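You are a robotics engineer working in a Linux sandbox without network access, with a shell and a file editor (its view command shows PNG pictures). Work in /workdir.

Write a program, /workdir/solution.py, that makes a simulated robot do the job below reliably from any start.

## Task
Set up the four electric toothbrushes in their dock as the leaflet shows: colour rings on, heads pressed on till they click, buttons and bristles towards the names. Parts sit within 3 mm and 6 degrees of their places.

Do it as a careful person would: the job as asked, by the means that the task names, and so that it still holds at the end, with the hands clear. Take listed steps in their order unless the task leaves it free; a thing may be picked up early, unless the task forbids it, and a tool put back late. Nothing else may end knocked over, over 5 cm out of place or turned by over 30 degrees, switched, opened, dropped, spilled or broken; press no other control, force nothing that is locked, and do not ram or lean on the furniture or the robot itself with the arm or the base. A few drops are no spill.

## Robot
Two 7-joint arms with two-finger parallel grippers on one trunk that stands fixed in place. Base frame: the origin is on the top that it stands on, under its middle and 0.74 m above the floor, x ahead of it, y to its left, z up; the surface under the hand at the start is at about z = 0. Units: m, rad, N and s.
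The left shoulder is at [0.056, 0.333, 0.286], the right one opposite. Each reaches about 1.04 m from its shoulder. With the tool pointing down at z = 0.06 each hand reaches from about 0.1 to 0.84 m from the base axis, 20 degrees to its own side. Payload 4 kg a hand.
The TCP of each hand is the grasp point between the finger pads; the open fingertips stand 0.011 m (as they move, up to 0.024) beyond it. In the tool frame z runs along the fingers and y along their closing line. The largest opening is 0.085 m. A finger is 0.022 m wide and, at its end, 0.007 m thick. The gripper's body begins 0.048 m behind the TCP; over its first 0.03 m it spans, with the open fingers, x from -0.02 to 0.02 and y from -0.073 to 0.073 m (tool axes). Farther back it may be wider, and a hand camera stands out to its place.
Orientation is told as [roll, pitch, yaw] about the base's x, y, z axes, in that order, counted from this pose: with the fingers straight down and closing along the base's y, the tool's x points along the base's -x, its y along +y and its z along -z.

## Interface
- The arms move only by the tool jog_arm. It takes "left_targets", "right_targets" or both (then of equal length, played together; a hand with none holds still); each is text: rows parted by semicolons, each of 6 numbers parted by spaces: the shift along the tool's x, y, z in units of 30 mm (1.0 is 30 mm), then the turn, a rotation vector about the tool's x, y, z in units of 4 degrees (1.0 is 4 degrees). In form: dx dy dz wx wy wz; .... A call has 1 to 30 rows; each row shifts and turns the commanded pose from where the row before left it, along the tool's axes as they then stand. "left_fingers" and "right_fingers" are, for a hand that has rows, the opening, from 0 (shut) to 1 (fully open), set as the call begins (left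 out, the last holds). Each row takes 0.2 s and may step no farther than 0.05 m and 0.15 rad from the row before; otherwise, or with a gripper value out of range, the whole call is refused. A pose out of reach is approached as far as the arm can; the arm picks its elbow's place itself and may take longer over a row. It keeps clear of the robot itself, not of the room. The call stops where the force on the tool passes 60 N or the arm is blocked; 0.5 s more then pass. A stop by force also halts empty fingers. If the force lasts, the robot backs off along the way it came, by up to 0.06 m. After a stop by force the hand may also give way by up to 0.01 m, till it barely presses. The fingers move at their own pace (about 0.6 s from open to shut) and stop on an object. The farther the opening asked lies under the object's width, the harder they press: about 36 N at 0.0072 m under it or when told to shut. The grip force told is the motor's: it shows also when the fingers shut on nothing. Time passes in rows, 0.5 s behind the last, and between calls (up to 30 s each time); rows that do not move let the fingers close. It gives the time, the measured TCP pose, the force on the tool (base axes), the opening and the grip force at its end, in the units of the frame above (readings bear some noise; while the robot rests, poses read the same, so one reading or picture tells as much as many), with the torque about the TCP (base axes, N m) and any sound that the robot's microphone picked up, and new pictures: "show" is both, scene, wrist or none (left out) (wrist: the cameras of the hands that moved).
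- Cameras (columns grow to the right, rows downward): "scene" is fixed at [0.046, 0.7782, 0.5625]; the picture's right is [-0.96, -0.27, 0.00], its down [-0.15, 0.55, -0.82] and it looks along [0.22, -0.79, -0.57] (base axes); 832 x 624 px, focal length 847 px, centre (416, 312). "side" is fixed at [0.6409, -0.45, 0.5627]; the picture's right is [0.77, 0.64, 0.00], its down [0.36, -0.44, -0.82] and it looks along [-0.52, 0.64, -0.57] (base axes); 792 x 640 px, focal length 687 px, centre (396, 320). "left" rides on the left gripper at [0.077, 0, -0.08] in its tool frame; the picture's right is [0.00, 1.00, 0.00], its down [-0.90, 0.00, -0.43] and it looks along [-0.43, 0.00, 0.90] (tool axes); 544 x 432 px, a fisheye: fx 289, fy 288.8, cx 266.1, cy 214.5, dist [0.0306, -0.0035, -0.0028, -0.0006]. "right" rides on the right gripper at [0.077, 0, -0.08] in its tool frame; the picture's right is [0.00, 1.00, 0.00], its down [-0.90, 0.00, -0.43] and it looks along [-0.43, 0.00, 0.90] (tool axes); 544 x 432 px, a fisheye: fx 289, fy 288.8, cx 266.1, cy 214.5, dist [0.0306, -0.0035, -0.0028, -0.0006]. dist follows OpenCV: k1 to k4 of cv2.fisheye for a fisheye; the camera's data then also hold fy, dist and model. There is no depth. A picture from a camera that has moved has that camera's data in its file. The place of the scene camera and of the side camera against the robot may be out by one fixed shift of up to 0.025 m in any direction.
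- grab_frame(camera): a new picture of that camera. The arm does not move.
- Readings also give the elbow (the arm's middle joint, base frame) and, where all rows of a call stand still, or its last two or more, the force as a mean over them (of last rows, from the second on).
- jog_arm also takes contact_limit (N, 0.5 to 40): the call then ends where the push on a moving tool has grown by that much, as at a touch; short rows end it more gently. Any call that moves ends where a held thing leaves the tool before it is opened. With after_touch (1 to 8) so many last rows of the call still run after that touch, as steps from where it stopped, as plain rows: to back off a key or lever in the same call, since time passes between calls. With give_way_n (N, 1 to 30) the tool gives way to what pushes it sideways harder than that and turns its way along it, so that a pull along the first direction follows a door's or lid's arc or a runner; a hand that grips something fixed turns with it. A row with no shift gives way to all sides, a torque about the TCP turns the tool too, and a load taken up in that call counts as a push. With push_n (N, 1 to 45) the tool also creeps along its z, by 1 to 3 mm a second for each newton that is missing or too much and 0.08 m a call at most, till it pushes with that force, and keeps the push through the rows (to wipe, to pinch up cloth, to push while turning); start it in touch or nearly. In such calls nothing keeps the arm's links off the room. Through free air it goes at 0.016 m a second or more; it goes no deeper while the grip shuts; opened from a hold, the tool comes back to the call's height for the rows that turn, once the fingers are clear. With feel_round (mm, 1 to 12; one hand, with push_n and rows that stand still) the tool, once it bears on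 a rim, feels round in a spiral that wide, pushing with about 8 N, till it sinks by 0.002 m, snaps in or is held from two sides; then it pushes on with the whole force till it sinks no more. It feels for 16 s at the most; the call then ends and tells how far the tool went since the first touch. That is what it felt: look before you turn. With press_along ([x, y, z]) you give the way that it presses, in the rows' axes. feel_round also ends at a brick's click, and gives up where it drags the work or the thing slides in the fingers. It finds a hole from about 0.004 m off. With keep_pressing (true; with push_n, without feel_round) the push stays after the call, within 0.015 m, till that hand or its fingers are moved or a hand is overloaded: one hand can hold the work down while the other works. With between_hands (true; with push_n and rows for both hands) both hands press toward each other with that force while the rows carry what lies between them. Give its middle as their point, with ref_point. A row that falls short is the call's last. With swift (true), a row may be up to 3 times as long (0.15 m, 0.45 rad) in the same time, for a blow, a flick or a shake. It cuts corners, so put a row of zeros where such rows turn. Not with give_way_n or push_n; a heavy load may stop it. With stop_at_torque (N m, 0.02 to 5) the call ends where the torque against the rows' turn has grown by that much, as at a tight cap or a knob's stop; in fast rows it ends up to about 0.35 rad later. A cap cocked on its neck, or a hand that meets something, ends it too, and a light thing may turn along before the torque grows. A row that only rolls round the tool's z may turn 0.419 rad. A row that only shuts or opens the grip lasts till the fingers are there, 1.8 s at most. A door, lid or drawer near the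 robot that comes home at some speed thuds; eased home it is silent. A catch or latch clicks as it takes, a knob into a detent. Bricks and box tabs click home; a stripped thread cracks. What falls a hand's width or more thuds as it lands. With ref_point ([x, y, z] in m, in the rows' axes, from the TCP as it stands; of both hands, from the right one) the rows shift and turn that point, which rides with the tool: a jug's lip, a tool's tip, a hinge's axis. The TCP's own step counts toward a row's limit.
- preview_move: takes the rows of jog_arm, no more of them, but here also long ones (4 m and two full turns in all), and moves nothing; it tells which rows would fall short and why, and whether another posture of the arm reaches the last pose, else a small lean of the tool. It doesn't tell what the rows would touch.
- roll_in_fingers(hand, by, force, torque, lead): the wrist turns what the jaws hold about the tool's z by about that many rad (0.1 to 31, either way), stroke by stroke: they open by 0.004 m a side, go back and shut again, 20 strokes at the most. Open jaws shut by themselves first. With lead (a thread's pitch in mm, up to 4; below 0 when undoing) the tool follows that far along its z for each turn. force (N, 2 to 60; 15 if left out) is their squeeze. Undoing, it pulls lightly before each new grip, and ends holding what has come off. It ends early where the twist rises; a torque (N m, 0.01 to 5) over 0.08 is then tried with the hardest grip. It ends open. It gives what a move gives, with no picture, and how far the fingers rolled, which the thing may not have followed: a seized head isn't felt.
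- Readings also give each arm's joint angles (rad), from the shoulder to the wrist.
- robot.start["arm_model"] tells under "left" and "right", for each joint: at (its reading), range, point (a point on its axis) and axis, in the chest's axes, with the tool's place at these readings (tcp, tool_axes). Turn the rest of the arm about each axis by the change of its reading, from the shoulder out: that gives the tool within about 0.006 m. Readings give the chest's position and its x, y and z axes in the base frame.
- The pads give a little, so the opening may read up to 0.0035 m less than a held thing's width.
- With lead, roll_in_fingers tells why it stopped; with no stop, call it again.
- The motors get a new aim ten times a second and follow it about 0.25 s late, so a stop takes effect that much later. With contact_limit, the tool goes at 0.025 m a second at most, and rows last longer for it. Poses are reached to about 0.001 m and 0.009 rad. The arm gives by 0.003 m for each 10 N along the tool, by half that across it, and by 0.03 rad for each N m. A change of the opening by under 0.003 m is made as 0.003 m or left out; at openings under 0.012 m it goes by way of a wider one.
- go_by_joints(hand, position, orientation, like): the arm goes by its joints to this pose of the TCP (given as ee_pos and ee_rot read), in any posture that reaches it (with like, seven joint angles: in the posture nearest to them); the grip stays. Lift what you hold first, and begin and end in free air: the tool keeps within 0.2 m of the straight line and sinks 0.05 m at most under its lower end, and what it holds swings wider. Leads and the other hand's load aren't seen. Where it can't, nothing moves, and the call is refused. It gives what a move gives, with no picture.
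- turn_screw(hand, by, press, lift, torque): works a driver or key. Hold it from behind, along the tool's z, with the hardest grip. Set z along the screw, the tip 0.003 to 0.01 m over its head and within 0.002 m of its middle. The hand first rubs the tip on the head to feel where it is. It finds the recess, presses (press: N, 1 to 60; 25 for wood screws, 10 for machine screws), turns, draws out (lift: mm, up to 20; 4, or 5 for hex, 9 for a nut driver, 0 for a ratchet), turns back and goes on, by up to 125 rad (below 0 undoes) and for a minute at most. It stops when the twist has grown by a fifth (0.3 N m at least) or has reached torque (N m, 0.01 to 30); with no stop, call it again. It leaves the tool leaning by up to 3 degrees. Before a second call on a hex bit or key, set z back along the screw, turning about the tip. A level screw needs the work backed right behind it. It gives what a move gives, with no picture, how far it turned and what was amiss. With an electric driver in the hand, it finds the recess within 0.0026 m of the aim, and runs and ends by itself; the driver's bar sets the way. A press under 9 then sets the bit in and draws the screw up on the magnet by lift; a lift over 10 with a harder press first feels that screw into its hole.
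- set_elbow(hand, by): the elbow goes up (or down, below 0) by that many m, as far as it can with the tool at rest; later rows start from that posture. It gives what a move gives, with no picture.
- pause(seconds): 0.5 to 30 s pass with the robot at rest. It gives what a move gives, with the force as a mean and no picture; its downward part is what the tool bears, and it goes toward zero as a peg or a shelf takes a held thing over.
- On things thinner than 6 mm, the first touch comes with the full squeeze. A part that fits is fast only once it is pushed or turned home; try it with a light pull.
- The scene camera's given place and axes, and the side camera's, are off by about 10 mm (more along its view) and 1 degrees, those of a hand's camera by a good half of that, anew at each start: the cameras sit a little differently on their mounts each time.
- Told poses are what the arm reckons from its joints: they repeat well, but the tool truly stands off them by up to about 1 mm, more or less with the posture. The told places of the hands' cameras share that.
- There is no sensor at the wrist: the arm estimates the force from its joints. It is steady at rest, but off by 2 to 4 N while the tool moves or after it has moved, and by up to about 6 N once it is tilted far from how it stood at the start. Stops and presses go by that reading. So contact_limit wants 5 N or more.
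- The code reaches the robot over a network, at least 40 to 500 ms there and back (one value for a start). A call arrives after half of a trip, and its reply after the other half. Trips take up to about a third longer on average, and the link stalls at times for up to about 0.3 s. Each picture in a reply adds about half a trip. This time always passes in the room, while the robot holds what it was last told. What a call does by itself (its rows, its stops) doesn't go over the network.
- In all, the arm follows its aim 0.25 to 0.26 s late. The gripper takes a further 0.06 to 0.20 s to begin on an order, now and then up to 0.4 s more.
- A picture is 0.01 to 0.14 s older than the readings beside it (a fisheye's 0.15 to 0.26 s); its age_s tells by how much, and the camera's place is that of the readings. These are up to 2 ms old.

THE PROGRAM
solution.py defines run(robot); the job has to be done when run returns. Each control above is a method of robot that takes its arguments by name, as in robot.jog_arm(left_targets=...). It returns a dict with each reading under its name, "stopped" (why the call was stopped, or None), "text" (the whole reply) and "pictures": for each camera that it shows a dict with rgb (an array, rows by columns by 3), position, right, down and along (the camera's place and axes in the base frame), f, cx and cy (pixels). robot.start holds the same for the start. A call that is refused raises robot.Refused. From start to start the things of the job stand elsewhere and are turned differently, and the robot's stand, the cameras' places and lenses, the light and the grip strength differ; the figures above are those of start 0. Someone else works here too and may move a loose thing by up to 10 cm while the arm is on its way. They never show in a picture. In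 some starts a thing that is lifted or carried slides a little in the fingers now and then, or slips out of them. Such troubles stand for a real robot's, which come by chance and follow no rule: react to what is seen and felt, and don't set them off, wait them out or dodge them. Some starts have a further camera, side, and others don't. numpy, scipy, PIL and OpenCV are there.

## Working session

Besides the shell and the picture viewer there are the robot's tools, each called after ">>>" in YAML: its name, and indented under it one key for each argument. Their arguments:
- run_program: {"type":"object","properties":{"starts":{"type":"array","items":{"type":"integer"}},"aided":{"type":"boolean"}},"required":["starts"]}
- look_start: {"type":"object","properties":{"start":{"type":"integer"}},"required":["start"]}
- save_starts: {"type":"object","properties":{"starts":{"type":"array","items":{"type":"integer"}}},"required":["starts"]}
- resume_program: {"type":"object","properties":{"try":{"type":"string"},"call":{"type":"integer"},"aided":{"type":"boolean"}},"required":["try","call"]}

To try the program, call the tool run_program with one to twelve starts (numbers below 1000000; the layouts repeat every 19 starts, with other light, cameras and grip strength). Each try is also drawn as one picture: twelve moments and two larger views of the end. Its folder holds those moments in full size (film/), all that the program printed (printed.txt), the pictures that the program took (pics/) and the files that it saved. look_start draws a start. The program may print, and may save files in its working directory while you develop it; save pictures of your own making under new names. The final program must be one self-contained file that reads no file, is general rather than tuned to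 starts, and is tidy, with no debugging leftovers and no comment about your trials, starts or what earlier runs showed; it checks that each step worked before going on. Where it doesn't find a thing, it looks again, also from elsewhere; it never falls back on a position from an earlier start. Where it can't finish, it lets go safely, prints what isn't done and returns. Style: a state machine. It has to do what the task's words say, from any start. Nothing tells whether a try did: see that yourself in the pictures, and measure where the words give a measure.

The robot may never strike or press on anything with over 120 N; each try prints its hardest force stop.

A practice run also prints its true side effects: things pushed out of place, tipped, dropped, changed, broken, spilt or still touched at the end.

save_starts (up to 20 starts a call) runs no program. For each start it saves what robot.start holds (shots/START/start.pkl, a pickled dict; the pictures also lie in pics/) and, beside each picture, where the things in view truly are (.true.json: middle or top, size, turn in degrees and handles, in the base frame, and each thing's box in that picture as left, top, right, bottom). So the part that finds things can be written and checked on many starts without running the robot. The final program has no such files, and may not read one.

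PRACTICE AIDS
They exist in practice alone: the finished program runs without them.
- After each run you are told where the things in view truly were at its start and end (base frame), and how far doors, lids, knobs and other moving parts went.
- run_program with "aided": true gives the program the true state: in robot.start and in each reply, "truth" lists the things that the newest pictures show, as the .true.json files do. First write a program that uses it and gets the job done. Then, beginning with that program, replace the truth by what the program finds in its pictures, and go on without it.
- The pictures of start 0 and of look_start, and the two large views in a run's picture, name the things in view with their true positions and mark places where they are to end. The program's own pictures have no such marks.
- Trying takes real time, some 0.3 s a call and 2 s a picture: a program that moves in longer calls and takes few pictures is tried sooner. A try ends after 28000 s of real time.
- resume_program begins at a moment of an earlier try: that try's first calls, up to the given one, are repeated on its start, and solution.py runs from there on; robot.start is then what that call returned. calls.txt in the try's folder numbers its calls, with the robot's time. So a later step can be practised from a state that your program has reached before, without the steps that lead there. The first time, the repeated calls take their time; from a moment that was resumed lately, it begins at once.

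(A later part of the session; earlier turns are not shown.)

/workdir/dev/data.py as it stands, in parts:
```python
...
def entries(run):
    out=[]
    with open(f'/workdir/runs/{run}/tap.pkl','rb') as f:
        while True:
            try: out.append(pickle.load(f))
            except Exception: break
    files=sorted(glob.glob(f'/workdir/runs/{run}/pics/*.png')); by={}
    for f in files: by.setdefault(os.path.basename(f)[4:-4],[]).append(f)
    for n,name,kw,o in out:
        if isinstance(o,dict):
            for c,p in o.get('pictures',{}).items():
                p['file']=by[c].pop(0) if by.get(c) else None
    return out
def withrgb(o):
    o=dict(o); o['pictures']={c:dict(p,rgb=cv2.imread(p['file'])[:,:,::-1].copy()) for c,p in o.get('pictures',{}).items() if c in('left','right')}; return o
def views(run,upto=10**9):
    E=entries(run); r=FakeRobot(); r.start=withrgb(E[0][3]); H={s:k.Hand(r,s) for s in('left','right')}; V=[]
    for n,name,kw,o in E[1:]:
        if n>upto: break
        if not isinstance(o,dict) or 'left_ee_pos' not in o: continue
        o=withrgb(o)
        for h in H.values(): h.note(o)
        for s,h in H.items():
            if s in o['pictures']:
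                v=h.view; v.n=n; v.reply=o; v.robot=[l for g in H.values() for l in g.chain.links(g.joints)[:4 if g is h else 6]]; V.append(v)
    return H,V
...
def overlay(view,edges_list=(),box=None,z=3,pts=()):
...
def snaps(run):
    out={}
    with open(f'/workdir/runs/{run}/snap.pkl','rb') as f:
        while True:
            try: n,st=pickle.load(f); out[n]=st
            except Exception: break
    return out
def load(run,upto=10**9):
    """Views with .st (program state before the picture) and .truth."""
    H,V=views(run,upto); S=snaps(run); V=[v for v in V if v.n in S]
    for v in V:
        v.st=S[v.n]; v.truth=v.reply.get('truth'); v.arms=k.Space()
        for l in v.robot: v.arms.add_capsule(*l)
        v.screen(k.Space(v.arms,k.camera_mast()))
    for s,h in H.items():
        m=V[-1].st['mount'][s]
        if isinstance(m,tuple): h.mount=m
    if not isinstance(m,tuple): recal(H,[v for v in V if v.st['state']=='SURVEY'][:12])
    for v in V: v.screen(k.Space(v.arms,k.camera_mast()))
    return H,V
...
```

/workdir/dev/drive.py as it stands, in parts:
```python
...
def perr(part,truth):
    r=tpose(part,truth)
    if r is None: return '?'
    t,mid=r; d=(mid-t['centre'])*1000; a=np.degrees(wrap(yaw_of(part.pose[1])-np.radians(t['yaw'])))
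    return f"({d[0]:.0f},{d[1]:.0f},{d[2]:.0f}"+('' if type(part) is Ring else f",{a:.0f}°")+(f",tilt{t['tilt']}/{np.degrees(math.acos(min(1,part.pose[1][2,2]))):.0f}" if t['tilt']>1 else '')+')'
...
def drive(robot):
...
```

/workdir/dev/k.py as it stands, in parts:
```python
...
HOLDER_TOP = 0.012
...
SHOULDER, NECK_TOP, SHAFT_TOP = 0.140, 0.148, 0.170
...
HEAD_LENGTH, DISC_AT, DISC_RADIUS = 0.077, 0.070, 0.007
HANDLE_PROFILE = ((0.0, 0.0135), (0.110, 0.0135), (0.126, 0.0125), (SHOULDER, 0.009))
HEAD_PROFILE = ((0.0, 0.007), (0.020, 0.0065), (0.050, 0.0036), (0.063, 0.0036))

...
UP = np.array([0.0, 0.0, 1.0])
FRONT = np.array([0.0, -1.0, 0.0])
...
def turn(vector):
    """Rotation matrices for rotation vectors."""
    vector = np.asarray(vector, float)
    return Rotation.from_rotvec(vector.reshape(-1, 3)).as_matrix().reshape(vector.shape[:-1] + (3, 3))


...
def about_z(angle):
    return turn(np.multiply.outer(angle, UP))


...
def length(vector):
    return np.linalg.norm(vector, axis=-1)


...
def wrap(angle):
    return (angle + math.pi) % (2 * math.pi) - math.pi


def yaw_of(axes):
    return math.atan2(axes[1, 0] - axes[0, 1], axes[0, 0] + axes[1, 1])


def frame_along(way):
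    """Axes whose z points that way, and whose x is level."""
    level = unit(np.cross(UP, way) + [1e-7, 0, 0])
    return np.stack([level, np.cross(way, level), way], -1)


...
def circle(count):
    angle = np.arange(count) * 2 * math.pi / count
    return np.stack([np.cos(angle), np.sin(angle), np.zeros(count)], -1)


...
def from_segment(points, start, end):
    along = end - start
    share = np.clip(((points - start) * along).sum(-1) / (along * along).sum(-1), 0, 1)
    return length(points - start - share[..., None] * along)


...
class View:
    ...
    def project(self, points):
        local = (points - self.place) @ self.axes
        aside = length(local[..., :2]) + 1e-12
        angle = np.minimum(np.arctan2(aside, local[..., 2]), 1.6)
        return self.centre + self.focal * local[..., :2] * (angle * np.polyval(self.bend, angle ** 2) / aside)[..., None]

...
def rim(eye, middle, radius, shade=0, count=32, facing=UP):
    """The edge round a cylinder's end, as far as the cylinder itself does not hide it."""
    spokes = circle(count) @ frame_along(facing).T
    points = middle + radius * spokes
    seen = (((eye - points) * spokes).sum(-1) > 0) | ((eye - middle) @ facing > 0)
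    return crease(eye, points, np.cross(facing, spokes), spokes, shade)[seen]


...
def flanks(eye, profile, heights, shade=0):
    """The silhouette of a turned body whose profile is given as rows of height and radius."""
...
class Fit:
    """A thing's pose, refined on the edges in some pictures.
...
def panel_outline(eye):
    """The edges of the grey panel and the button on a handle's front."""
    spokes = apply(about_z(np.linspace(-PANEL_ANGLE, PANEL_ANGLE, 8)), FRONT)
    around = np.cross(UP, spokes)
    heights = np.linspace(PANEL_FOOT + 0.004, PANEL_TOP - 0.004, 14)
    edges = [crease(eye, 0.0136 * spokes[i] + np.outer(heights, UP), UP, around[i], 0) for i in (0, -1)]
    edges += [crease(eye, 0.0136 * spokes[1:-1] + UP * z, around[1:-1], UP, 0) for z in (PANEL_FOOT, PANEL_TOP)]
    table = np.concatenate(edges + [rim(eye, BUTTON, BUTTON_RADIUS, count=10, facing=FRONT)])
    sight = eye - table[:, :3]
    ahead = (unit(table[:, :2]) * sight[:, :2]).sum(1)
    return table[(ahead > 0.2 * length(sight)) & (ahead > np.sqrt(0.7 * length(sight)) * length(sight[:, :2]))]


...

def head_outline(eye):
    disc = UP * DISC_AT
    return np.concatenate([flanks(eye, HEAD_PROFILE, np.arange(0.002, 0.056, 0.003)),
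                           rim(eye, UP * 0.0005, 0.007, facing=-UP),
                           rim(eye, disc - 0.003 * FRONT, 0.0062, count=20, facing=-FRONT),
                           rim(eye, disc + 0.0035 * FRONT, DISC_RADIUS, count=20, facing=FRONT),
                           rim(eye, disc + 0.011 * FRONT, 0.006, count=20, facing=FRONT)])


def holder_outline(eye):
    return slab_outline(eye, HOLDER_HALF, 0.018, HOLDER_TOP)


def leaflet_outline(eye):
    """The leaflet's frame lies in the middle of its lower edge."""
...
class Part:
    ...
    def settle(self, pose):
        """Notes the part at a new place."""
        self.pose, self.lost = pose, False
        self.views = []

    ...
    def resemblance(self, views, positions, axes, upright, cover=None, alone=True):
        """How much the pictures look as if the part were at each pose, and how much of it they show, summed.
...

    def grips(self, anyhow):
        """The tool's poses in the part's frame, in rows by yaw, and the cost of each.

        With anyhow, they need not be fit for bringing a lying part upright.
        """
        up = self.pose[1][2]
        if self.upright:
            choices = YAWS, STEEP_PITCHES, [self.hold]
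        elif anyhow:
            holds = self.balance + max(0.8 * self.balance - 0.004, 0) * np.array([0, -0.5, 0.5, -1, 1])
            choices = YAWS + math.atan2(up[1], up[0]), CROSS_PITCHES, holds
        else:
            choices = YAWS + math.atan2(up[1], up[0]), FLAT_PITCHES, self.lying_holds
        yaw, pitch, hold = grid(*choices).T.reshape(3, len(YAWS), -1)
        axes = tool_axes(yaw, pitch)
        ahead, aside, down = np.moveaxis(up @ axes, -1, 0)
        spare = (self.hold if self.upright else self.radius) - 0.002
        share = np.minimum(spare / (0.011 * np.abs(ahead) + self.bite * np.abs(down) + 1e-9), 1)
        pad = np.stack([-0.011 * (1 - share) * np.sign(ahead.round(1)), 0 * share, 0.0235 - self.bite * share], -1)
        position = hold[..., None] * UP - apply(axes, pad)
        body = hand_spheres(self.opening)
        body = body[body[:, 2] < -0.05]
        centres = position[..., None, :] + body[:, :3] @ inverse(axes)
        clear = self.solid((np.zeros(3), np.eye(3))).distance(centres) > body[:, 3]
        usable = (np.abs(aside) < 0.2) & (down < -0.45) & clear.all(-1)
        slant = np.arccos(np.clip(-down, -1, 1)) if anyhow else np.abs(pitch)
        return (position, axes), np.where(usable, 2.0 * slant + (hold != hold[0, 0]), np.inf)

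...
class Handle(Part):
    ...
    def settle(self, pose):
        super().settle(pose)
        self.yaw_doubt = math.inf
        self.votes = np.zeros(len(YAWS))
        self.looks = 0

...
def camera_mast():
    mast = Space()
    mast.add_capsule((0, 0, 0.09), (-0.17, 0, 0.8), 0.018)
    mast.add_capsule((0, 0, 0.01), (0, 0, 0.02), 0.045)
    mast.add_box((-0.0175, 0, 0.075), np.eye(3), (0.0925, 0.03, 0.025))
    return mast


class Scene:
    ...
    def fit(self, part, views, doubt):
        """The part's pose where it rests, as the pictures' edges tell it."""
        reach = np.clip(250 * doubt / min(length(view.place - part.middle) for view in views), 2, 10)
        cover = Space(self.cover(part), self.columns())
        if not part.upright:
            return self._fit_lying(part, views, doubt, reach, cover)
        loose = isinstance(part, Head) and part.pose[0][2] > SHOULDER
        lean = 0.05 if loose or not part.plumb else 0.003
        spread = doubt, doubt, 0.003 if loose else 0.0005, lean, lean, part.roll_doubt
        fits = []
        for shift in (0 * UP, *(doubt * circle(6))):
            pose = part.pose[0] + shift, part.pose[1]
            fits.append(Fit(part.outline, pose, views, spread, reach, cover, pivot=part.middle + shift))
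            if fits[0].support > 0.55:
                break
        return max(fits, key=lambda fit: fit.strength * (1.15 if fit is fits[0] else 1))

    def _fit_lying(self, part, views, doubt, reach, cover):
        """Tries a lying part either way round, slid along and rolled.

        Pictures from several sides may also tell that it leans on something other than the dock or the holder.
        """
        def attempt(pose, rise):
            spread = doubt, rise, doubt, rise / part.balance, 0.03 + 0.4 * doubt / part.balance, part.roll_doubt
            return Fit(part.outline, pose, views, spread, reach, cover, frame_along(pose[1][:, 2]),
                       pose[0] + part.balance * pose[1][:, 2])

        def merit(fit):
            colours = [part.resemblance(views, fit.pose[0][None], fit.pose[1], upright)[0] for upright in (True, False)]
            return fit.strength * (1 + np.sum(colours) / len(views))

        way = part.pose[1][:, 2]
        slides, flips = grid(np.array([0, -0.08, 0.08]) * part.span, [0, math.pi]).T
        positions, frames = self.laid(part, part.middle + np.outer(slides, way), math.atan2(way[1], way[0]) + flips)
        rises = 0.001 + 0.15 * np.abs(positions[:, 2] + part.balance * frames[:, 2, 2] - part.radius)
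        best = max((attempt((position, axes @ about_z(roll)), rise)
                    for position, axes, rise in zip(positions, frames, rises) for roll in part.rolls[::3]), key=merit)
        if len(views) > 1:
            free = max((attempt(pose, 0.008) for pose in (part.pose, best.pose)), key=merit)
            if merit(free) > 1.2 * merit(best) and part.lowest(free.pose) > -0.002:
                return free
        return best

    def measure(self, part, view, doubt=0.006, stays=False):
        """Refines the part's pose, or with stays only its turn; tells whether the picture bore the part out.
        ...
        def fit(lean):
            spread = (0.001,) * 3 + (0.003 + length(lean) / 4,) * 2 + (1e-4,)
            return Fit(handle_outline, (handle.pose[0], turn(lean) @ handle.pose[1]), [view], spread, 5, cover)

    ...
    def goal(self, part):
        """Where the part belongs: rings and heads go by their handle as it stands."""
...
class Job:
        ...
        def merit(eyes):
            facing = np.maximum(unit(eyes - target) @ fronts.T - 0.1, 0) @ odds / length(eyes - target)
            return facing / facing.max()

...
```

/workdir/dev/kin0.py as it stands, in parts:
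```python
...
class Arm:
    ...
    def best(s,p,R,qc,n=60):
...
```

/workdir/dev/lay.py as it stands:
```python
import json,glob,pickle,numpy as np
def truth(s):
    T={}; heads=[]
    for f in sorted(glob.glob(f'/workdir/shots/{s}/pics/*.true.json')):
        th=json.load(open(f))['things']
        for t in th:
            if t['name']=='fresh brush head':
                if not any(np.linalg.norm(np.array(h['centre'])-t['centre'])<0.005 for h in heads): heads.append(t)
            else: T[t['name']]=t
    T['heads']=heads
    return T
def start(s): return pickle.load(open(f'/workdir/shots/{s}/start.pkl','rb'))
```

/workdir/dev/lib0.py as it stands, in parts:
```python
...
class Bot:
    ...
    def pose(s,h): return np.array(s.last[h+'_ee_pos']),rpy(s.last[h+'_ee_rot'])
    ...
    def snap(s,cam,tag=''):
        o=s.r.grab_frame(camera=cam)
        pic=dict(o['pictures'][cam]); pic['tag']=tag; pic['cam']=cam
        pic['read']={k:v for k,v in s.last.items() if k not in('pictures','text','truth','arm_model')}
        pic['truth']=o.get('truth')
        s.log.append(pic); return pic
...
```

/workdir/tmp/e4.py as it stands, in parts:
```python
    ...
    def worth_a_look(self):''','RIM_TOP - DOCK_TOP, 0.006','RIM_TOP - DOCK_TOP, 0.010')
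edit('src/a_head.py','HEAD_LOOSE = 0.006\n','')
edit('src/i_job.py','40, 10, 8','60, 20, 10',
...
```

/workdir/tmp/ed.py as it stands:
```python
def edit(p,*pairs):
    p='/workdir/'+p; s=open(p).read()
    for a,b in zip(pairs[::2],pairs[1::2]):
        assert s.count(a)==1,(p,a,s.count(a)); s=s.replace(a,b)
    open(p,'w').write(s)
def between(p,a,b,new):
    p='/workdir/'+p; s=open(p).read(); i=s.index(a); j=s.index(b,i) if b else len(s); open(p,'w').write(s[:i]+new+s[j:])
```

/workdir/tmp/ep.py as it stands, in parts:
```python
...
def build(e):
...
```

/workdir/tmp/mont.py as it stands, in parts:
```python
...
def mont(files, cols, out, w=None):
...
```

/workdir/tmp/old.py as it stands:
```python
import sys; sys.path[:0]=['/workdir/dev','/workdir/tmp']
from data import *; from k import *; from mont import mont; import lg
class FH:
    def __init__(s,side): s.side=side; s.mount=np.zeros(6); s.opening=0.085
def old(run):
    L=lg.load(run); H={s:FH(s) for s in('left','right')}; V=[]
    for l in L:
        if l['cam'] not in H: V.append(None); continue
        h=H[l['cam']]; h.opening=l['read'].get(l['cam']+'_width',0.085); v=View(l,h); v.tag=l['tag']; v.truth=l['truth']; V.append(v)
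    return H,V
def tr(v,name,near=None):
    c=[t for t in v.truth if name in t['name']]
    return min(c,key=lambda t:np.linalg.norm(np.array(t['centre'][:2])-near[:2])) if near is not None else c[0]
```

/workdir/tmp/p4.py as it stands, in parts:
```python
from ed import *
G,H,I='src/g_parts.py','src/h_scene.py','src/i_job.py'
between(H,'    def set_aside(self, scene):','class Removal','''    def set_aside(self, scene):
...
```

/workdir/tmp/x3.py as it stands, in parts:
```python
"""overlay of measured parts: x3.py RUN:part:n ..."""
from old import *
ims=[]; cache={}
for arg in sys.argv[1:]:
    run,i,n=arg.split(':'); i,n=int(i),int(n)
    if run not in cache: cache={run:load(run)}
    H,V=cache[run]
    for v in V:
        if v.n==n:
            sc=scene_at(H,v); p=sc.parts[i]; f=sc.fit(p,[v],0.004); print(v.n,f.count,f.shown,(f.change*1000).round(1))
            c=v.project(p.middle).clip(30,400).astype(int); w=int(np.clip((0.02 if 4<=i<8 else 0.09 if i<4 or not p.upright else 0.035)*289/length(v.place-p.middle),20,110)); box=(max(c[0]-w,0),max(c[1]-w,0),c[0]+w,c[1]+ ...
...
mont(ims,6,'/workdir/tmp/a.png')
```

```bash
cd /workdir/tmp; export OPENBLAS_NUM_THREADS=1; python - <<'E'
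from ed import *
edit('dev/data.py',"files=sorted(glob.glob(f'/workdir/runs/{run}/pics/*.png'))","files=sorted(glob.glob(f'/workdir/runs/{run}/pics/*.png'),key=lambda f:int(os.path.basename(f).split('_')[0]))","os.path.basename(f)[4:-4]","os.path.basename(f).split('_')[1][:-4]",
"o['pictures']={c:dict(p,rgb=cv2.imread(p['file'])[:,:,::-1].copy()) for c,p in o.get('pictures',{}).items() if c in('left','right')}","o['pictures']={c:dict(p,rgb=cv2.imread(p['file'])[:,:,::-1].copy()) for c,p in o.get('pictures',{}).items() if c in('left','right') and p['file']}",
"def views(run,upto=10**9):","def views(run,upto=10**9,only=None):","        o=withrgb(o)\n","        o=withrgb(o) if only is None or n in only else dict(o,pictures={})\n","def load(run,upto=10**9):","def load(run,upto=10**9,only=None):","H,V=views(run,upto); S=snaps(run)","H,V=views(run,upto,only); S=snaps(run)")
edit('tmp/x3.py',"load(run)}","load(run,only={int(a.split(':')[2]) for a in sys.argv[1:]})}")
E
ls ../runs/020_start65/pics/*.png | sed 's/.*\///' | sort -n | head -4; python x3.py 020_start65:8:395 020_start65:8:405 020_start65:8:407 020_start65:8:433 020_start65:8:435 020_start65:8:438 && echo done
```

```text
315_right.png
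321_left.png
322_left.png
324_left.png
395 75 92 [  0.1  -0.4  -0.6  -1.9  -2.2 -48.4]
405 65 101 [ -1.8  -0.4   0.3 -20.4  18.4 -43.1]
407 52 99 [ -1.2  -0.4   1.  -60.9 -25.5  -7.7]
433 57 100 [-7.000e-01  1.000e-01  6.000e-01  4.720e+01 -7.600e+00  2.502e+02]
435 50 100 [-0.5  1.1 -0.6 -3.3 13.2 20.8]
438 51 100 [  1.5  -1.    0.2 -82.8   0.    4.4]
done
```

View /workdir/tmp/a.png

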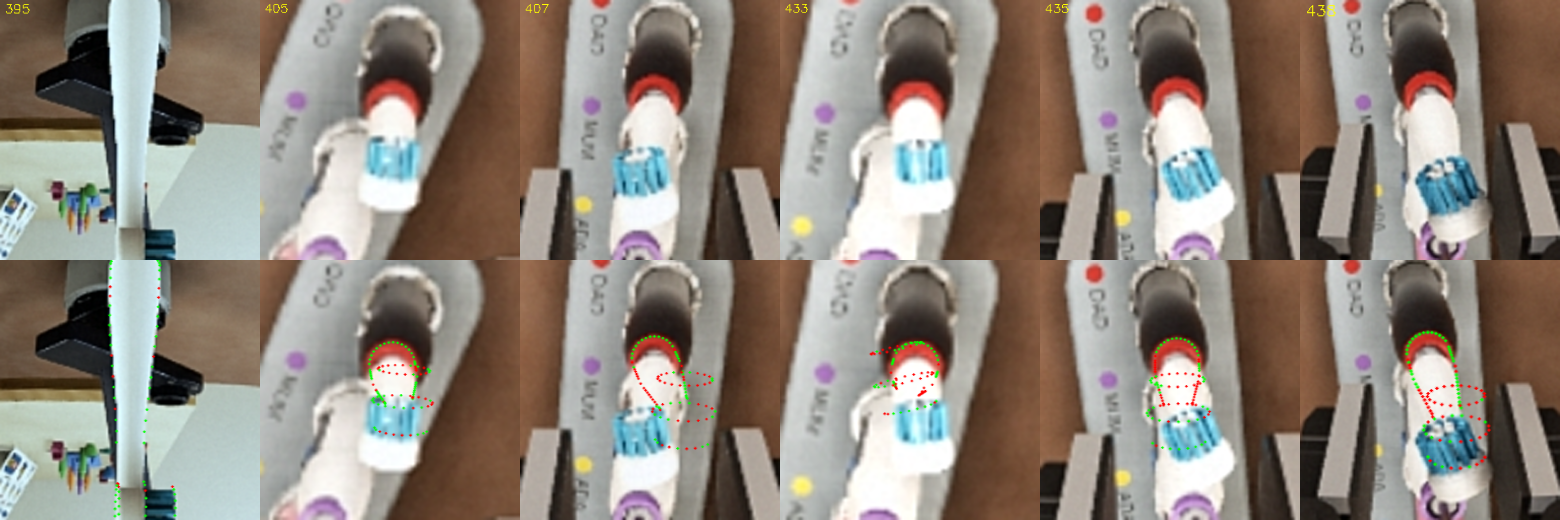

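```bash
cd /workdir/tmp; export OPENBLAS_NUM_THREADS=1; cat > z3.py <<'E'
"""collect pictures of loose heads on shafts"""
from old import *
out=[]
for d in sorted(glob.glob('/workdir/runs/01[3-9]_*')+glob.glob('/workdir/runs/0[2-9]*')):
    run=os.path.basename(d)
    if not os.path.exists(d+'/snap.pkl'): continue
    S=snaps(run); want={}
    for n,name,kw,o in entries(run):
        if n in S and isinstance(o,dict) and S[n]['held'] is None and S[n]['dock']:
            for t in o.get('truth') or []:
                if 'head' in t['name'] and 0.2125<t['centre'][2]<0.226 and t['tilt']<20: want[n]=t
    if not want: continue
    H,V=load(run,only=set(want))
    for v in V:
        t=want[v.n]
        if length(v.place-t['centre'])<0.3: out.append(dict(run=run,n=v.n,side=v.hand.side,pic=v.reply['pictures'][v.hand.side],w=v.opening,mount=v.st['mount'][v.hand.side],tint=v.hand.table_tint,st=v.st,t=t,truth=v.truth,robot=v.robot))
    print(run,[e['n'] for e in out if e['run']==run])
pickle.dump(out,open('loose.pkl','wb'))
E
python z3.py; cat > z4.py <<'E'
from ep import *
rng=np.random.default_rng(0); R=[]; ims=[]
for e in pickle.load(open('loose.pkl','rb')):
    if not isinstance(e['mount'],tuple): continue
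    sc,_,(v,)=build(dict(e,views=[e],screens=camera_mast(),table=None,i=0)); t=e['t']; c=np.array(t['centre'])
    k_=int(np.argmin([length((sc.goal(h)[0]-c)[:2]) for h in sc.parts[:4]])); p=sc.parts[8+k_]; h=sc.parts[k_]
    if h.lost or length((h.pose[0]-c)[:2])>0.015: continue
    o=''
    for rep in range(3):
        p.settle((sc.goal(p)[0]+UP*(c[2]-0.0385-0.168+rng.normal()*0.002),about_z(np.radians(t['yaw']+rng.normal()*5)))); r=sc.measure(p,v,0.006)
        d=(p.middle+p.pose[1]@FRONT*0.002-c)*1000; a=np.degrees(wrap(yaw_of(p.pose[1])-np.radians(t['yaw']))); R.append([length(d[:2]),abs(d[2]),abs(a),r is True]); o+=f' {str(r)[0]}{drive.perr(p,[t])}'
    if np.max(np.array(R[-3:])[:,0])>2.5 or np.max(np.array(R[-3:])[:,2])>8 or not all(x[3] for x in R[-3:]): print(e['run'][1:],e['n'],e['st']['state'][:3],int(length(v.place-c)*1000),o)
R=np.array(R,float); print(len(R),np.percentile(R[:,:3],[50,80,95],axis=0),R[:,3].mean())
E
python z4.py | tail -4
```

```text
014_start42 [312, 316, 318, 320, 323, 325, 328, 353, 356, 358, 361, 363, 366, 390, 398, 430, 433, 435, 438]
014_start47 [433, 437, 441, 446, 448, 451, 475, 478, 480, 483, 514, 517, 521, 524, 527, 530, 533, 535, 538, 540, 542, 544, 547, 549, 553, 556, 559, 571, 581, 582, 588, 592, 594, 597, 599, 602, 613, 616]
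020_start65 [395, 399, 405, 407, 410, 415, 423, 427, 433, 435, 438, 486, 490, 493, 496, 499, 501, 504, 557, 560, 563, 565, 570, 572, 574, 588, 597, 599, 607, 609, 615, 620, 624, 637, 639, 648, 650, 652, 659, 665, 667, 669, 672, 677, 680, 682, 689, 691, 698, 700, 707, 709, 716, 718]
20_start65 716 GRA 164  T(-1,-2,-2,-0°) T(0,-1,0,-0°) T(-2,-2,-4,4°)
255 [[ 3.1  1.5  4.4]
 [ 5.   2.8 10.3]
 [ 6.5  3.9 23.5]] 0.7647058823529411
```

```bash
cd /workdir/tmp; export OPENBLAS_NUM_THREADS=1; cat > p5.py <<'E'
from ed import *
G,H,I='src/g_parts.py','src/h_scene.py','src/i_job.py'
edit(H,'''        loose = isinstance(part, Head) and part.pose[0][2] > SHOULDER
        lean = 0.05 if loose or not part.plumb else 0.003
        spread = doubt, doubt, 0.003 if loose else 0.0005, lean, lean, part.roll_doubt
''','''        if isinstance(part, Head) and part.pose[0][2] > SHOULDER:
            return self._fit_perched(part, views, reach, cover)
        lean = 0.003 if part.plumb else 0.05
        spread = doubt, doubt, 0.0005, lean, lean, part.roll_doubt
''','''    def _fit_lying(self, part, views, doubt, reach, cover):''','''    def _fit_perched(self, head, views, reach, cover):
        """Tries a head that is on its shaft leaning every way."""
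        position = np.append(self.goal(head)[0][:2], head.pose[0][2])
        leans = turn(np.concatenate([[0 * UP], 0.07 * circle(6), 0.15 * circle(12)]))
        spread = 0.0007, 0.0007, 0.002, 0.03, 0.03, head.roll_doubt
        return max((Fit(head.outline, (position, axes), views, spread, min(reach, REACH), cover)
                    for axes in (head.pose[1], *leans @ about_z(yaw_of(head.pose[1])))), key=head.merit)

    def _fit_lying(self, part, views, doubt, reach, cover):''',
'''        def merit(fit):
            colours = [part.resemblance(views, fit.pose[0][None], fit.pose[1], upright)[0] for upright in (True, False)]
            return fit.strength * (1 + np.sum(colours) / len(views))

''','',
'''        best = max((attempt((position, axes @ about_z(roll)), rise)
                    for position, axes, rise in zip(positions, frames, rises) for roll in part.rolls[::3]), key=merit)
        if len(views) > 1:
            free = max((attempt(pose, 0.008) for pose in (part.pose, best.pose)), key=merit)
            if merit(free) > 1.2 * merit(best) and''','''        best = max((attempt((position, axes @ about_z(roll)), rise) for position, axes, rise in zip(positions, frames, rises)
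                    for roll in part.rolls[::3]), key=part.merit)
        if len(views) > 1:
            free = max((attempt(pose, 0.008) for pose in (part.pose, best.pose)), key=part.merit)
            if part.merit(free) > 1.2 * part.merit(best) and''')
edit(G,'''    def grips(self, anyhow):
        """The tool's poses in the part's frame, in rows''','''    def merit(self, fit):
        """How well the edges and the colours bear out a fit of the part."""
        views = [edges.view for edges in fit.edges]
        colours = [self.resemblance(views, fit.pose[0][None], fit.pose[1], upright)[0] for upright in (True, False)]
        return fit.strength * (1 + np.sum(colours) / len(views))

    def grips(self, anyhow):
        """The tool's poses in the part's frame, in rows''')
E
python p5.py; cd ..; for r in 3 5; do (cat src/*.py; echo "REACH=$r") > dev/k.py; (cd tmp; python z4.py > o$r.txt; tail -3 o$r.txt); done; cut -c1-140 tmp/o5.txt | head -50
```

```text
255 [[ 1.8  1.3  3.8]
 [ 5.   2.5  7.8]
 [ 6.5  4.2 16.9]] 0.7686274509803922
255 [[ 1.8  1.1  3.9]
 [ 5.   2.3  8.8]
 [ 6.5  3.8 17. ]] 0.7764705882352941
14_start42 316 SEA 206  T(6,-1,2,4°) T(7,-1,1,-7°) T(5,-1,1,6°)
14_start42 318 SEA 292  T(-4,-4,-0,16°) T(-4,-4,-0,15°) T(-3,-4,-0,0°)
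14_start42 320 SEA 118  T(-2,2,1,1°) T(0,-0,0,3°) T(0,0,1,-1°)
14_start42 325 GRA 221  N(1,0,-2,-1°) N(1,0,-0,3°) N(1,0,1,2°)
14_start42 328 GRA 223  N(1,0,-1,-1°) N(1,0,2,7°) N(1,0,-2,8°)
14_start42 356 SEA 269  T(-3,-3,-0,19°) T(-3,-3,-1,6°) T(-3,-3,-1,7°)
14_start42 361 GRA 297  T(1,-0,0,9°) T(2,-1,1,8°) T(1,-0,0,9°)
14_start42 363 GRA 245  N(-0,0,3,7°) N(0,-0,1,-11°) N(-0,0,0,3°)
14_start42 366 GRA 249  N(0,0,2,-3°) N(0,-0,4,-7°) N(-0,0,-1,5°)
14_start42 390 REL 259  T(-1,0,-0,10°) T(-1,0,-0,9°) T(-0,0,-1,7°)
14_start42 398 GRA 299  N(-0,0,-2,3°) N(-0,0,1,6°) N(-0,0,-1,8°)
14_start42 438 GRA 140  T(-2,-1,-5,11°) T(-1,0,-0,-1°) T(-0,-0,0,-8°)
14_start47 547 SEA 262  T(-2,2,1,9°,tilt10/6) T(-4,4,-0,-1°,tilt10/5) T(0,0,1,-0°,tilt10/9)
14_start47 553 SEA 276  T(2,3,2,4°,tilt10/8) T(4,9,2,-17°,tilt10/9) T(1,1,2,11°,tilt10/9)
14_start47 559 SEA 157  N(-1,6,1,-2°,tilt10/0) N(-1,6,-4,-1°,tilt10/0) N(-2,6,-2,5°,tilt10/0)
14_start47 571 SEA 236  N(-2,6,-1,0°,tilt10/0) N(-1,6,-2,-3°,tilt10/0) N(-1,6,-0,-7°,tilt10/0)
14_start47 581 SUR 292  T(1,-0,0,8°,tilt10/10) T(2,-1,-1,-19°,tilt10/11) T(1,-0,0,8°,tilt10/10)
14_start47 592 SUR 258  T(1,0,1,0°,tilt10/10) T(1,1,-2,-21°,tilt10/8) T(1,1,-2,-21°,tilt10/9)
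14_start47 594 SUR 297  T(2,-0,1,-15°,tilt10/10) T(2,-0,1,-22°,tilt10/11) T(2,-0,0,-13°,tilt10/10)
14_start47 599 GRA 157  N(-1,6,2,-0°,tilt10/0) N(-2,6,-1,8°,tilt10/0) N(-1,6,-3,-3°,tilt10/0)
14_start47 602 GRA 155  N(-2,6,-1,3°,tilt10/0) N(-1,6,-1,-3°,tilt10/0) N(-2,6,-3,4°,tilt10/0)
14_start47 613 SEA 230  N(-1,6,2,-2°,tilt10/0) N(-1,6,0,-6°,tilt10/0) N(-2,6,-1,7°,tilt10/0)
14_start47 616 SEA 258  T(1,10,2,9°,tilt10/8) T(1,9,1,12°,tilt10/8) T(1,9,2,13°,tilt10/8)
20_start65 399 SEA 157  T(-2,-2,-2,1°) T(-2,-2,-2,1°) T(-2,-2,-1,0°)
20_start65 405 GRA 242  T(-2,1,-1,8°) T(-1,1,-2,-17°) T(-0,1,2,7°)
20_start65 407 GRA 188  T(-0,2,-3,-15°) T(-0,0,-3,-3°) T(0,-1,-7,-18°)
20_start65 410 GRA 156  T(1,1,1,8°,tilt3/3) T(0,1,0,-4°,tilt3/3) T(-1,0,2,12°,tilt3/4)
20_start65 427 SEA 161  T(-3,-4,-3,4°,tilt2/5) T(-1,-2,-1,-3°,tilt2/3) T(-3,-4,-3,-1°,tilt2/6)
20_start65 433 GRA 242  T(0,-1,-1,-9°,tilt2/1) T(0,-1,-2,-9°,tilt2/1) T(0,-1,-3,-9°,tilt2/1)
20_start65 435 GRA 188  T(-2,-0,3,4°,tilt2/3) T(1,2,-1,10°,tilt2/4) T(1,2,-1,10°,tilt2/4)
20_start65 438 GRA 155  T(-1,0,-0,-11°,tilt2/2) T(1,1,-2,2°,tilt2/2) T(-1,0,0,-12°,tilt2/2)
20_start65 486 REL 135  T(-1,-2,-2,4°,tilt8/5) T(-3,-6,-5,11°,tilt8/4) T(-1,-2,-2,4°,tilt8/5)
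20_start65 493 SEA 256  N(-3,-4,-3,3°,tilt8/0) N(-3,-4,-2,2°,tilt8/0) N(-3,-4,-4,4°,tilt8/0)
20_start65 501 GRA 189  T(-0,1,1,-13°,tilt8/9) T(0,0,1,8°,tilt8/8) T(0,1,-3,9°,tilt8/9)
20_start65 560 SEA 159  T(-2,1,0,-4°,tilt3/8) T(-1,1,0,4°,tilt3/9) T(-1,-0,-0,-22°,tilt3/6)
20_start65 563 GRA 237  T(1,-1,1,-5°,tilt3/4) T(1,-1,2,-9°,tilt3/4) T(0,-1,-2,-5°,tilt3/4)
20_start65 570 SEA 153  T(-1,1,1,-7°,tilt3/9) T(-0,2,-4,1°,tilt3/10) T(-1,1,-0,-20°,tilt3/7)
20_start65 572 SEA 192  N(2,-4,2,-0°,tilt3/0) N(2,-4,-2,1°,tilt3/0) N(2,-4,0,5°,tilt3/0)
20_start65 574 SEA 188  T(-1,-2,-2,4°,tilt3/5) T(-2,-2,0,-8°,tilt3/5) T(0,-2,1,-6°,tilt3/3)
20_start65 588 DRA 162  N(2,-4,-1,-3°,tilt3/0) N(2,-4,-3,4°,tilt3/0) N(2,-4,-1,-2°,tilt3/0)
20_start65 597 DRA 203  N(2,-4,0,7°,tilt3/0) N(2,-4,-4,-3°,tilt3/0) N(2,-4,1,4°,tilt3/0)
20_start65 599 DRA 173  N(2,-4,-1,6°,tilt3/0) N(2,-4,-4,-7°,tilt3/0) N(2,-4,-3,1°,tilt3/0)
20_start65 607 SEA 208  T(0,2,-3,-11°,tilt3/9) T(8,-2,-4,3°,tilt3/9) T(1,2,-3,-7°,tilt3/9)
20_start65 609 SEA 228  T(2,2,-0,38°,tilt3/8) T(1,2,-1,18°,tilt3/9) T(2,2,-1,41°,tilt3/8)
20_start65 615 SEA 271  N(2,-4,2,-5°,tilt3/0) N(2,-4,-1,2°,tilt3/0) N(2,-4,-2,3°,tilt3/0)
20_start65 620 SEA 114  T(2,-4,-4,16°,tilt3/1) T(2,-4,-4,10°,tilt3/1) T(1,-3,-3,2°,tilt3/3)
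20_start65 624 SEA 177  N(2,-4,-2,1°,tilt3/0) N(2,-4,-1,6°,tilt3/0) N(1,-4,-2,-15°,tilt3/0)
20_start65 637 DRA 254  N(2,-6,-3,1°,tilt7/0) N(2,-6,-2,4°,tilt7/0) N(2,-6,1,-1°,tilt7/0)
20_start65 639 DRA 285  N(2,-6,-4,7°,tilt7/0) N(2,-6,1,-1°,tilt7/0) N(2,-6,3,-2°,tilt7/0)
20_start65 648 SEA 209  T(0,-3,0,7°,tilt7/6) T(-2,-10,-0,7°,tilt7/8) T(-2,-8,1,14°,tilt7/6)
```

```bash
cd /workdir/tmp; export OPENBLAS_NUM_THREADS=1; cat > z5.py <<'E'
from ep import *
rng=np.random.default_rng(0); ims=[]; want=[int(a) for a in sys.argv[1:]]
for e in pickle.load(open('loose.pkl','rb')):
    if e['n'] not in want or e['run'][:3]!='020': continue
    sc,_,(v,)=build(dict(e,views=[e],screens=camera_mast(),table=None,i=0)); t=e['t']; c=np.array(t['centre'])
    k_=int(np.argmin([length((sc.goal(h)[0]-c)[:2]) for h in sc.parts[:4]])); p=sc.parts[8+k_]
    p.settle((sc.goal(p)[0]+UP*(c[2]-0.0385-0.168),about_z(np.radians(t['yaw'])))); f=sc.fit(p,[v],0.006); p.pose=f.pose; print(e['n'],drive.perr(p,[t]),f.count,f.shown,t['foot_top_z'],t['size'] if 'size' in t else '')
    q=v.project(p.middle+0.015*UP).clip(30,400).astype(int); w=int(0.024*289/length(v.place-p.middle)); box=(q[0]-w,q[1]-w,q[0]+w,q[1]+w)
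    im=np.vstack([overlay(v,[],box,6),overlay(v,f.edges,box,6)]); ims.append(cv2.resize(im,(300,600)))
mont(ims,5,'/workdir/tmp/a.png')
E
python z5.py 407 438 501 563 682 && echo ok
```

```text
407 (0,2,-1,-12°) 54 100 [0.182, 0.259] [0.014, 0.018, 0.077]
438 (-0,0,-1,-3°,tilt2/2) 61 99 [0.181, 0.259] [0.014, 0.018, 0.077]
501 (0,0,-1,8°,tilt8/8) 67 100 [0.181, 0.261] [0.014, 0.018, 0.077]
563 (1,-1,0,-5°,tilt3/4) 73 100 [0.182, 0.259] [0.014, 0.018, 0.077]
682 (-6,-0,-1,1°,tilt9/4) 57 83 [0.182, 0.261] [0.014, 0.018, 0.077]
ok
```

View /workdir/tmp/a.png

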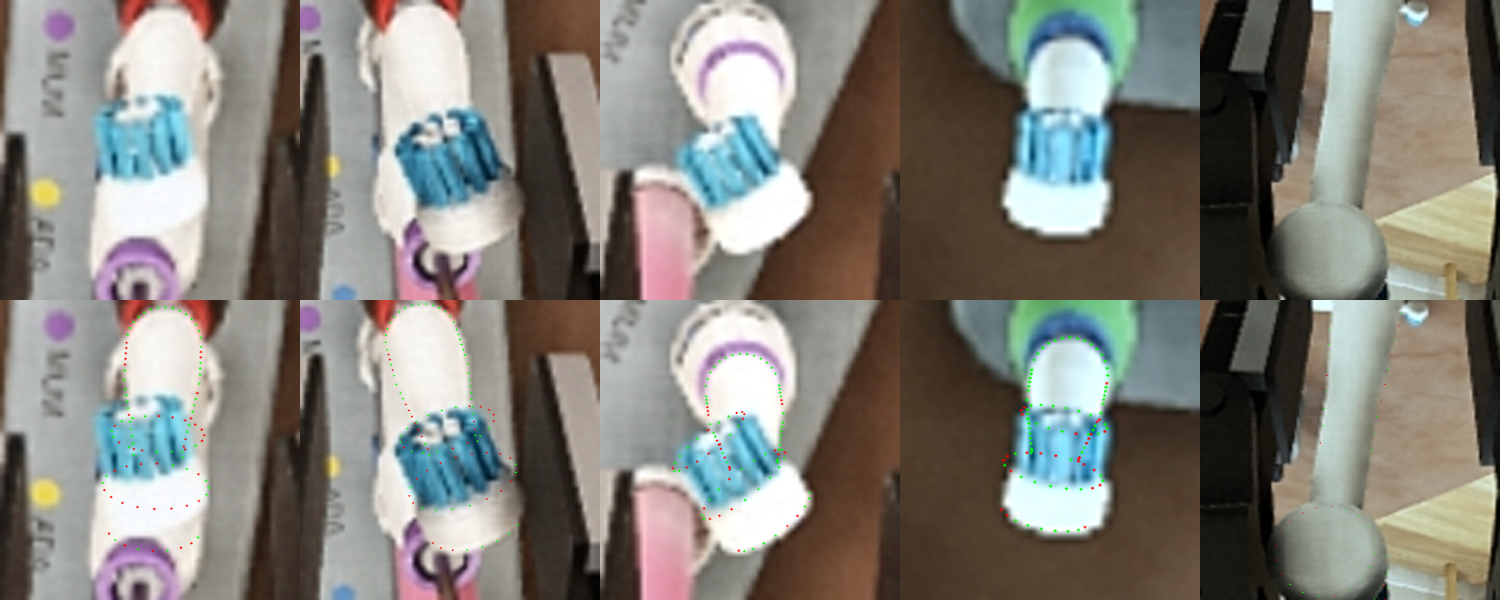

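```bash
cd /workdir/tmp; export OPENBLAS_NUM_THREADS=1; cat > p6.py <<'E'
from ed import *
between('src/e_fit.py','def head_outline(eye):','def holder_outline','''def head_outline(eye):
    """The stem, and the disc with its tuft of bristles, which may hide some of the stem."""
    disc, axes = UP * DISC_AT, frame_along(FRONT)
    stem = np.concatenate([flanks(eye, HEAD_PROFILE, np.arange(0.002, 0.056, 0.003)),
                           rim(eye, UP * 0.0005, 0.007, facing=-UP)])
    stem = stem[from_segment(disc + 0.004 * FRONT, stem[:, :3], eye) > DISC_RADIUS]
    sides = flanks((eye - disc) @ axes, TUFT_PROFILE, np.array([-0.0005, 0.001, 0.0025, 0.0055, 0.007, 0.0085, 0.01]))
    return np.concatenate([stem, np.column_stack([disc + sides[:, :3] @ axes.T, sides[:, 3:6] @ axes.T, sides[:, 6]]),
                           rim(eye, disc - 0.003 * FRONT, 0.0062, count=20, facing=-FRONT),
                           rim(eye, disc + 0.0035 * FRONT, DISC_RADIUS, count=20, facing=-FRONT * np.sign(FRONT @ eye + 1e-9) ** 2 * FACING(eye)),
                           rim(eye, disc + 0.011 * FRONT, 0.006, count=20, facing=FRONT)])


''')
edit('src/a_head.py','''HEAD_PROFILE = (''','''TUFT_PROFILE = ((-0.003, DISC_RADIUS), (0.0036, DISC_RADIUS), (0.0044, 0.006), (0.011, 0.006))
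HEAD_PROFILE = (''')
edit('src/e_fit.py','facing=-FRONT * np.sign(FRONT @ eye + 1e-9) ** 2 * FACING(eye))','facing=FRONT)')
edit('src/h_scene.py','min(reach, REACH)','min(reach, 4)')
E
cp ../dev/k.py k_old.py; python p6.py; cd ..; cat src/*.py > dev/k.py; cd tmp; python z4.py > o5.txt; tail -3 o5.txt; grep -c . o5.txt; grep -l "held_" *.py; head -30 w4.py
```

```text
255 [[ 1.7  1.3  2.9]
 [ 4.6  2.3  7.4]
 [ 6.4  3.8 16.8]] 0.7764705882352941
59
w7.py
w8.py
"""true mount by truth vs. calibrated mount"""
from old import *
import pickle
np.set_printoptions(precision=1,suppress=True,linewidth=200)
def true_things(v):
    out=[]
    for t in v.truth or []:
        if t['name']=='toothbrush dock': out.append((dock_outline,pose_of(t)))
        if 'handle' in t['name'] and t['tilt']<0.5 and t['foot_top_z'][0]<0.021 and not (v.st['held'] is not None and BRUSHES[v.st['held']%4][0] in t['name']): out.append((handle_outline,pose_of(t,t['foot_top_z'][0])))
        if 'ring' in t['name'] and t['tilt']<0.5 and t['foot_top_z'][0]<0.001: out.append((ring_outline,pose_of(t,0)))
    return out
def truemount(h,V):
    sp=np.array([0.01]*3+[0.03]*3)
    for reach in (8,6,4,3,2,1.5,1.5):
        C=[];O=[]
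        for v in V:
            for outl,pose in true_things(v):
                if length(pose[0]-v.place)>0.6: continue
                e=Edges(v,outl,pose,reach,None)
                C.append(-e.pose_columns(*compose(v.tool,(OPEN_TIP+h.mount[0],np.eye(3))))[e.found]); O.append(e.offset[e.found])
        st,inf=solve(np.concatenate(C),np.concatenate(O),sp,np.zeros(6),0.4*reach)
        h.mount=h.mount[0]+st[:3],turn(st[3:])@h.mount[1]
    O=np.concatenate(O); return np.median(np.abs(O)),np.sqrt(np.diag(np.linalg.inv(inf)))
if __name__=='__main__':
  for run in sys.argv[1:]:
    H,V=load(run); res={}
    for s,h in H.items():
        m=h.mount; W=[v for v in V if v.hand is h]; r,d=truemount(h,W[:70]); res[s]=h.mount
        print(run[-2:],s[0],len(W),'cal',m[0]*1e3,turn_of(m[1])*1e3,'true',h.mount[0]*1e3,turn_of(h.mount[1])*1e3,'diff',(m[0]-h.mount[0])*1e3,(turn_of(m[1])-turn_of(h.mount[1]))*1e3,f'{r:.2f}')
    pickle.dump(res,open(f'/workdir/tmp/mount_{run}.pkl','wb'))
```

```bash
cd /workdir/tmp; export OPENBLAS_NUM_THREADS=1; cat w8.py | head -40; cat > z6.py <<'E'
"""collect pictures of heads about to be grasped from pegs"""
from old import *
out=[]
for d in sorted(glob.glob('/workdir/runs/01[56]_*')):
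    run=os.path.basename(d); S=snaps(run); want={}
    for n,name,kw,o in entries(run):
        if n in S and isinstance(o,dict) and S[n]['held'] is None and S[n]['state']=='GRASP' and S[n]['part']>=8:
            pp=S[n]['parts'][S[n]['part']]['pose'][0]
            for t in o.get('truth') or []:
                if 'head' in t['name'] and abs(t['centre'][2]-0.05)<0.002 and t['tilt']<3 and length((pp-t['centre'])[:2])<0.012: want[n]=t
    if not want: continue
    H,V=load(run,only=set(want))
    for v in V: out.append(dict(run=run,n=v.n,side=v.hand.side,pic=v.reply['pictures'][v.hand.side],w=v.opening,mount=v.st['mount'][v.hand.side],tint=v.hand.table_tint,st=v.st,t=want[v.n],truth=v.truth,robot=v.robot))
pickle.dump(out,open('pegs.pkl','wb')); print(len(out))
E
cat > z7.py <<'E'
from ep import *
R=[]
for e in pickle.load(open('pegs.pkl','rb')):
    sc,p,(v,)=build(dict(e,views=[e],screens=camera_mast(),table=None,i=e['st']['part'])); t=e['t']; c=np.array(t['centre']); rng=np.random.default_rng(e['n'])
    p.settle((c*(1,1,0)+rng.normal(size=3)*(0.0015,0.0015,0)+HOLDER_TOP*UP,about_z(np.radians(t['yaw']+rng.normal()*5)))); f=sc.fit(p,[v],0.004); p.pose=f.pose
    d=(p.middle+p.pose[1]@FRONT*0.002-c)*1000; a=np.degrees(wrap(yaw_of(p.pose[1])-np.radians(t['yaw']))); R.append([length(d[:2]),abs(a),1-f.support,length(v.place-c)*1000])
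R=np.array(R,float); np.set_printoptions(precision=2)
for m in (R[:,3]<170,R[:,3]>=170): print(m.sum(),np.percentile(R[m,:3],[50,80,95,100],axis=0).T.tolist().__repr__()[:0],*np.percentile(R[m,:3],[50,80,95,100],axis=0).T)
E
python z6.py; python z7.py; cp ../dev/k.py k_new.py; cp k_old.py ../dev/k.py; python z7.py; cp k_new.py ../dev/k.py
```

```text
"""in-hand benchmark"""
from old import *
import drive,pickle,glob,time
np.set_printoptions(precision=1,suppress=True,linewidth=200)
class J(Job):
    def __init__(s): pass
    def holding(s): return True
R={}; t0=time.time()
for f in sorted(glob.glob('held_*.pkl')):
    for d in pickle.load(open(f,'rb')):
        if d['i']//4 not in eval(sys.argv[1]) or d['w']<0.004: continue
        h=FH(d['side']); h.opening=d['w']; h.mount=d['mount']; v=View(d['pic'],h); j=J(); j.hand=h; j.part=p=(Handle,Ring,Head)[d['i']//4](d['i']%4)
        j.grip=j.first_grip=d['first']; j.first_width=d['w0']; j.plan=type('P',(),dict(lying=d['lying'],origin=d['origin']))
        p.pose=compose(v.tool,j.grip); e0=drive.perr(p,d['truth']); t,mid=drive.tpose(p,d['truth']); d0=mid-t['centre']
        j.check_held(v); t,mid=drive.tpose(p,d['truth']); d1=mid-t['centre']; tl=abs(t['tilt']-np.degrees(math.acos(min(1,p.pose[1][2,2]))))
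        R.setdefault(d['i']//4,[]).append([length(d1[:2])*1e3,abs(d1[2])*1e3,tl])
        if abs(d0[2])>0.003 or abs(d1[2])>0.003 or tl>2.5 or d['w0']-d['w']>0.0007: print(d['run'],d['n'],drive.short(p),f"nar{(d['w0']-d['w'])*1e3:.1f}",e0,'->',drive.perr(p,d['truth']))
for k_,r in R.items(): print(k_,len(r),np.percentile(r,[50,90,100],axis=0).T.ravel())
print(time.time()-t0)
147
55  [0.84 1.29 2.02 2.77] [ 1.04  1.87  3.46 26.97] [0.39 0.42 0.46 0.51]
92  [0.93 1.39 2.31 3.02] [ 1.65  3.17  7.13 13.69] [0.31 0.38 0.48 0.56]
55  [0.86 1.25 1.72 2.77] [ 1.28  4.22 12.23 37.66] [0.38 0.44 0.47 0.54]
92  [1.   1.51 2.56 3.72] [ 2.17  5.91 13.59 23.61] [0.35 0.42 0.5  0.6 ]
```

```bash
cd /workdir/tmp; export OPENBLAS_NUM_THREADS=1; sed -i "s/abs(d1\[2\])\*1e3,tl\])/abs(d1[2])*1e3,tl,abs(np.degrees(wrap(yaw_of(p.pose[1])-np.radians(t['yaw']))))*p.upright])/" w8.py; cat ../src/*.py > k_new.py; cp k_old.py ../dev/k.py; python w8.py "[2]" | tail -2; cp k_new.py ../dev/k.py; python w8.py "[2]" | tail -2
```

```text
2 100 [ 1.   2.2  6.8  0.7  2.8  9.   0.5  1.6  3.8  1.   3.1 15. ]
38.91957879066467
2 100 [ 1.   2.2  6.8  0.6  2.9  9.   0.5  1.7  3.8  1.   3.1 15.3]
39.00811219215393
```

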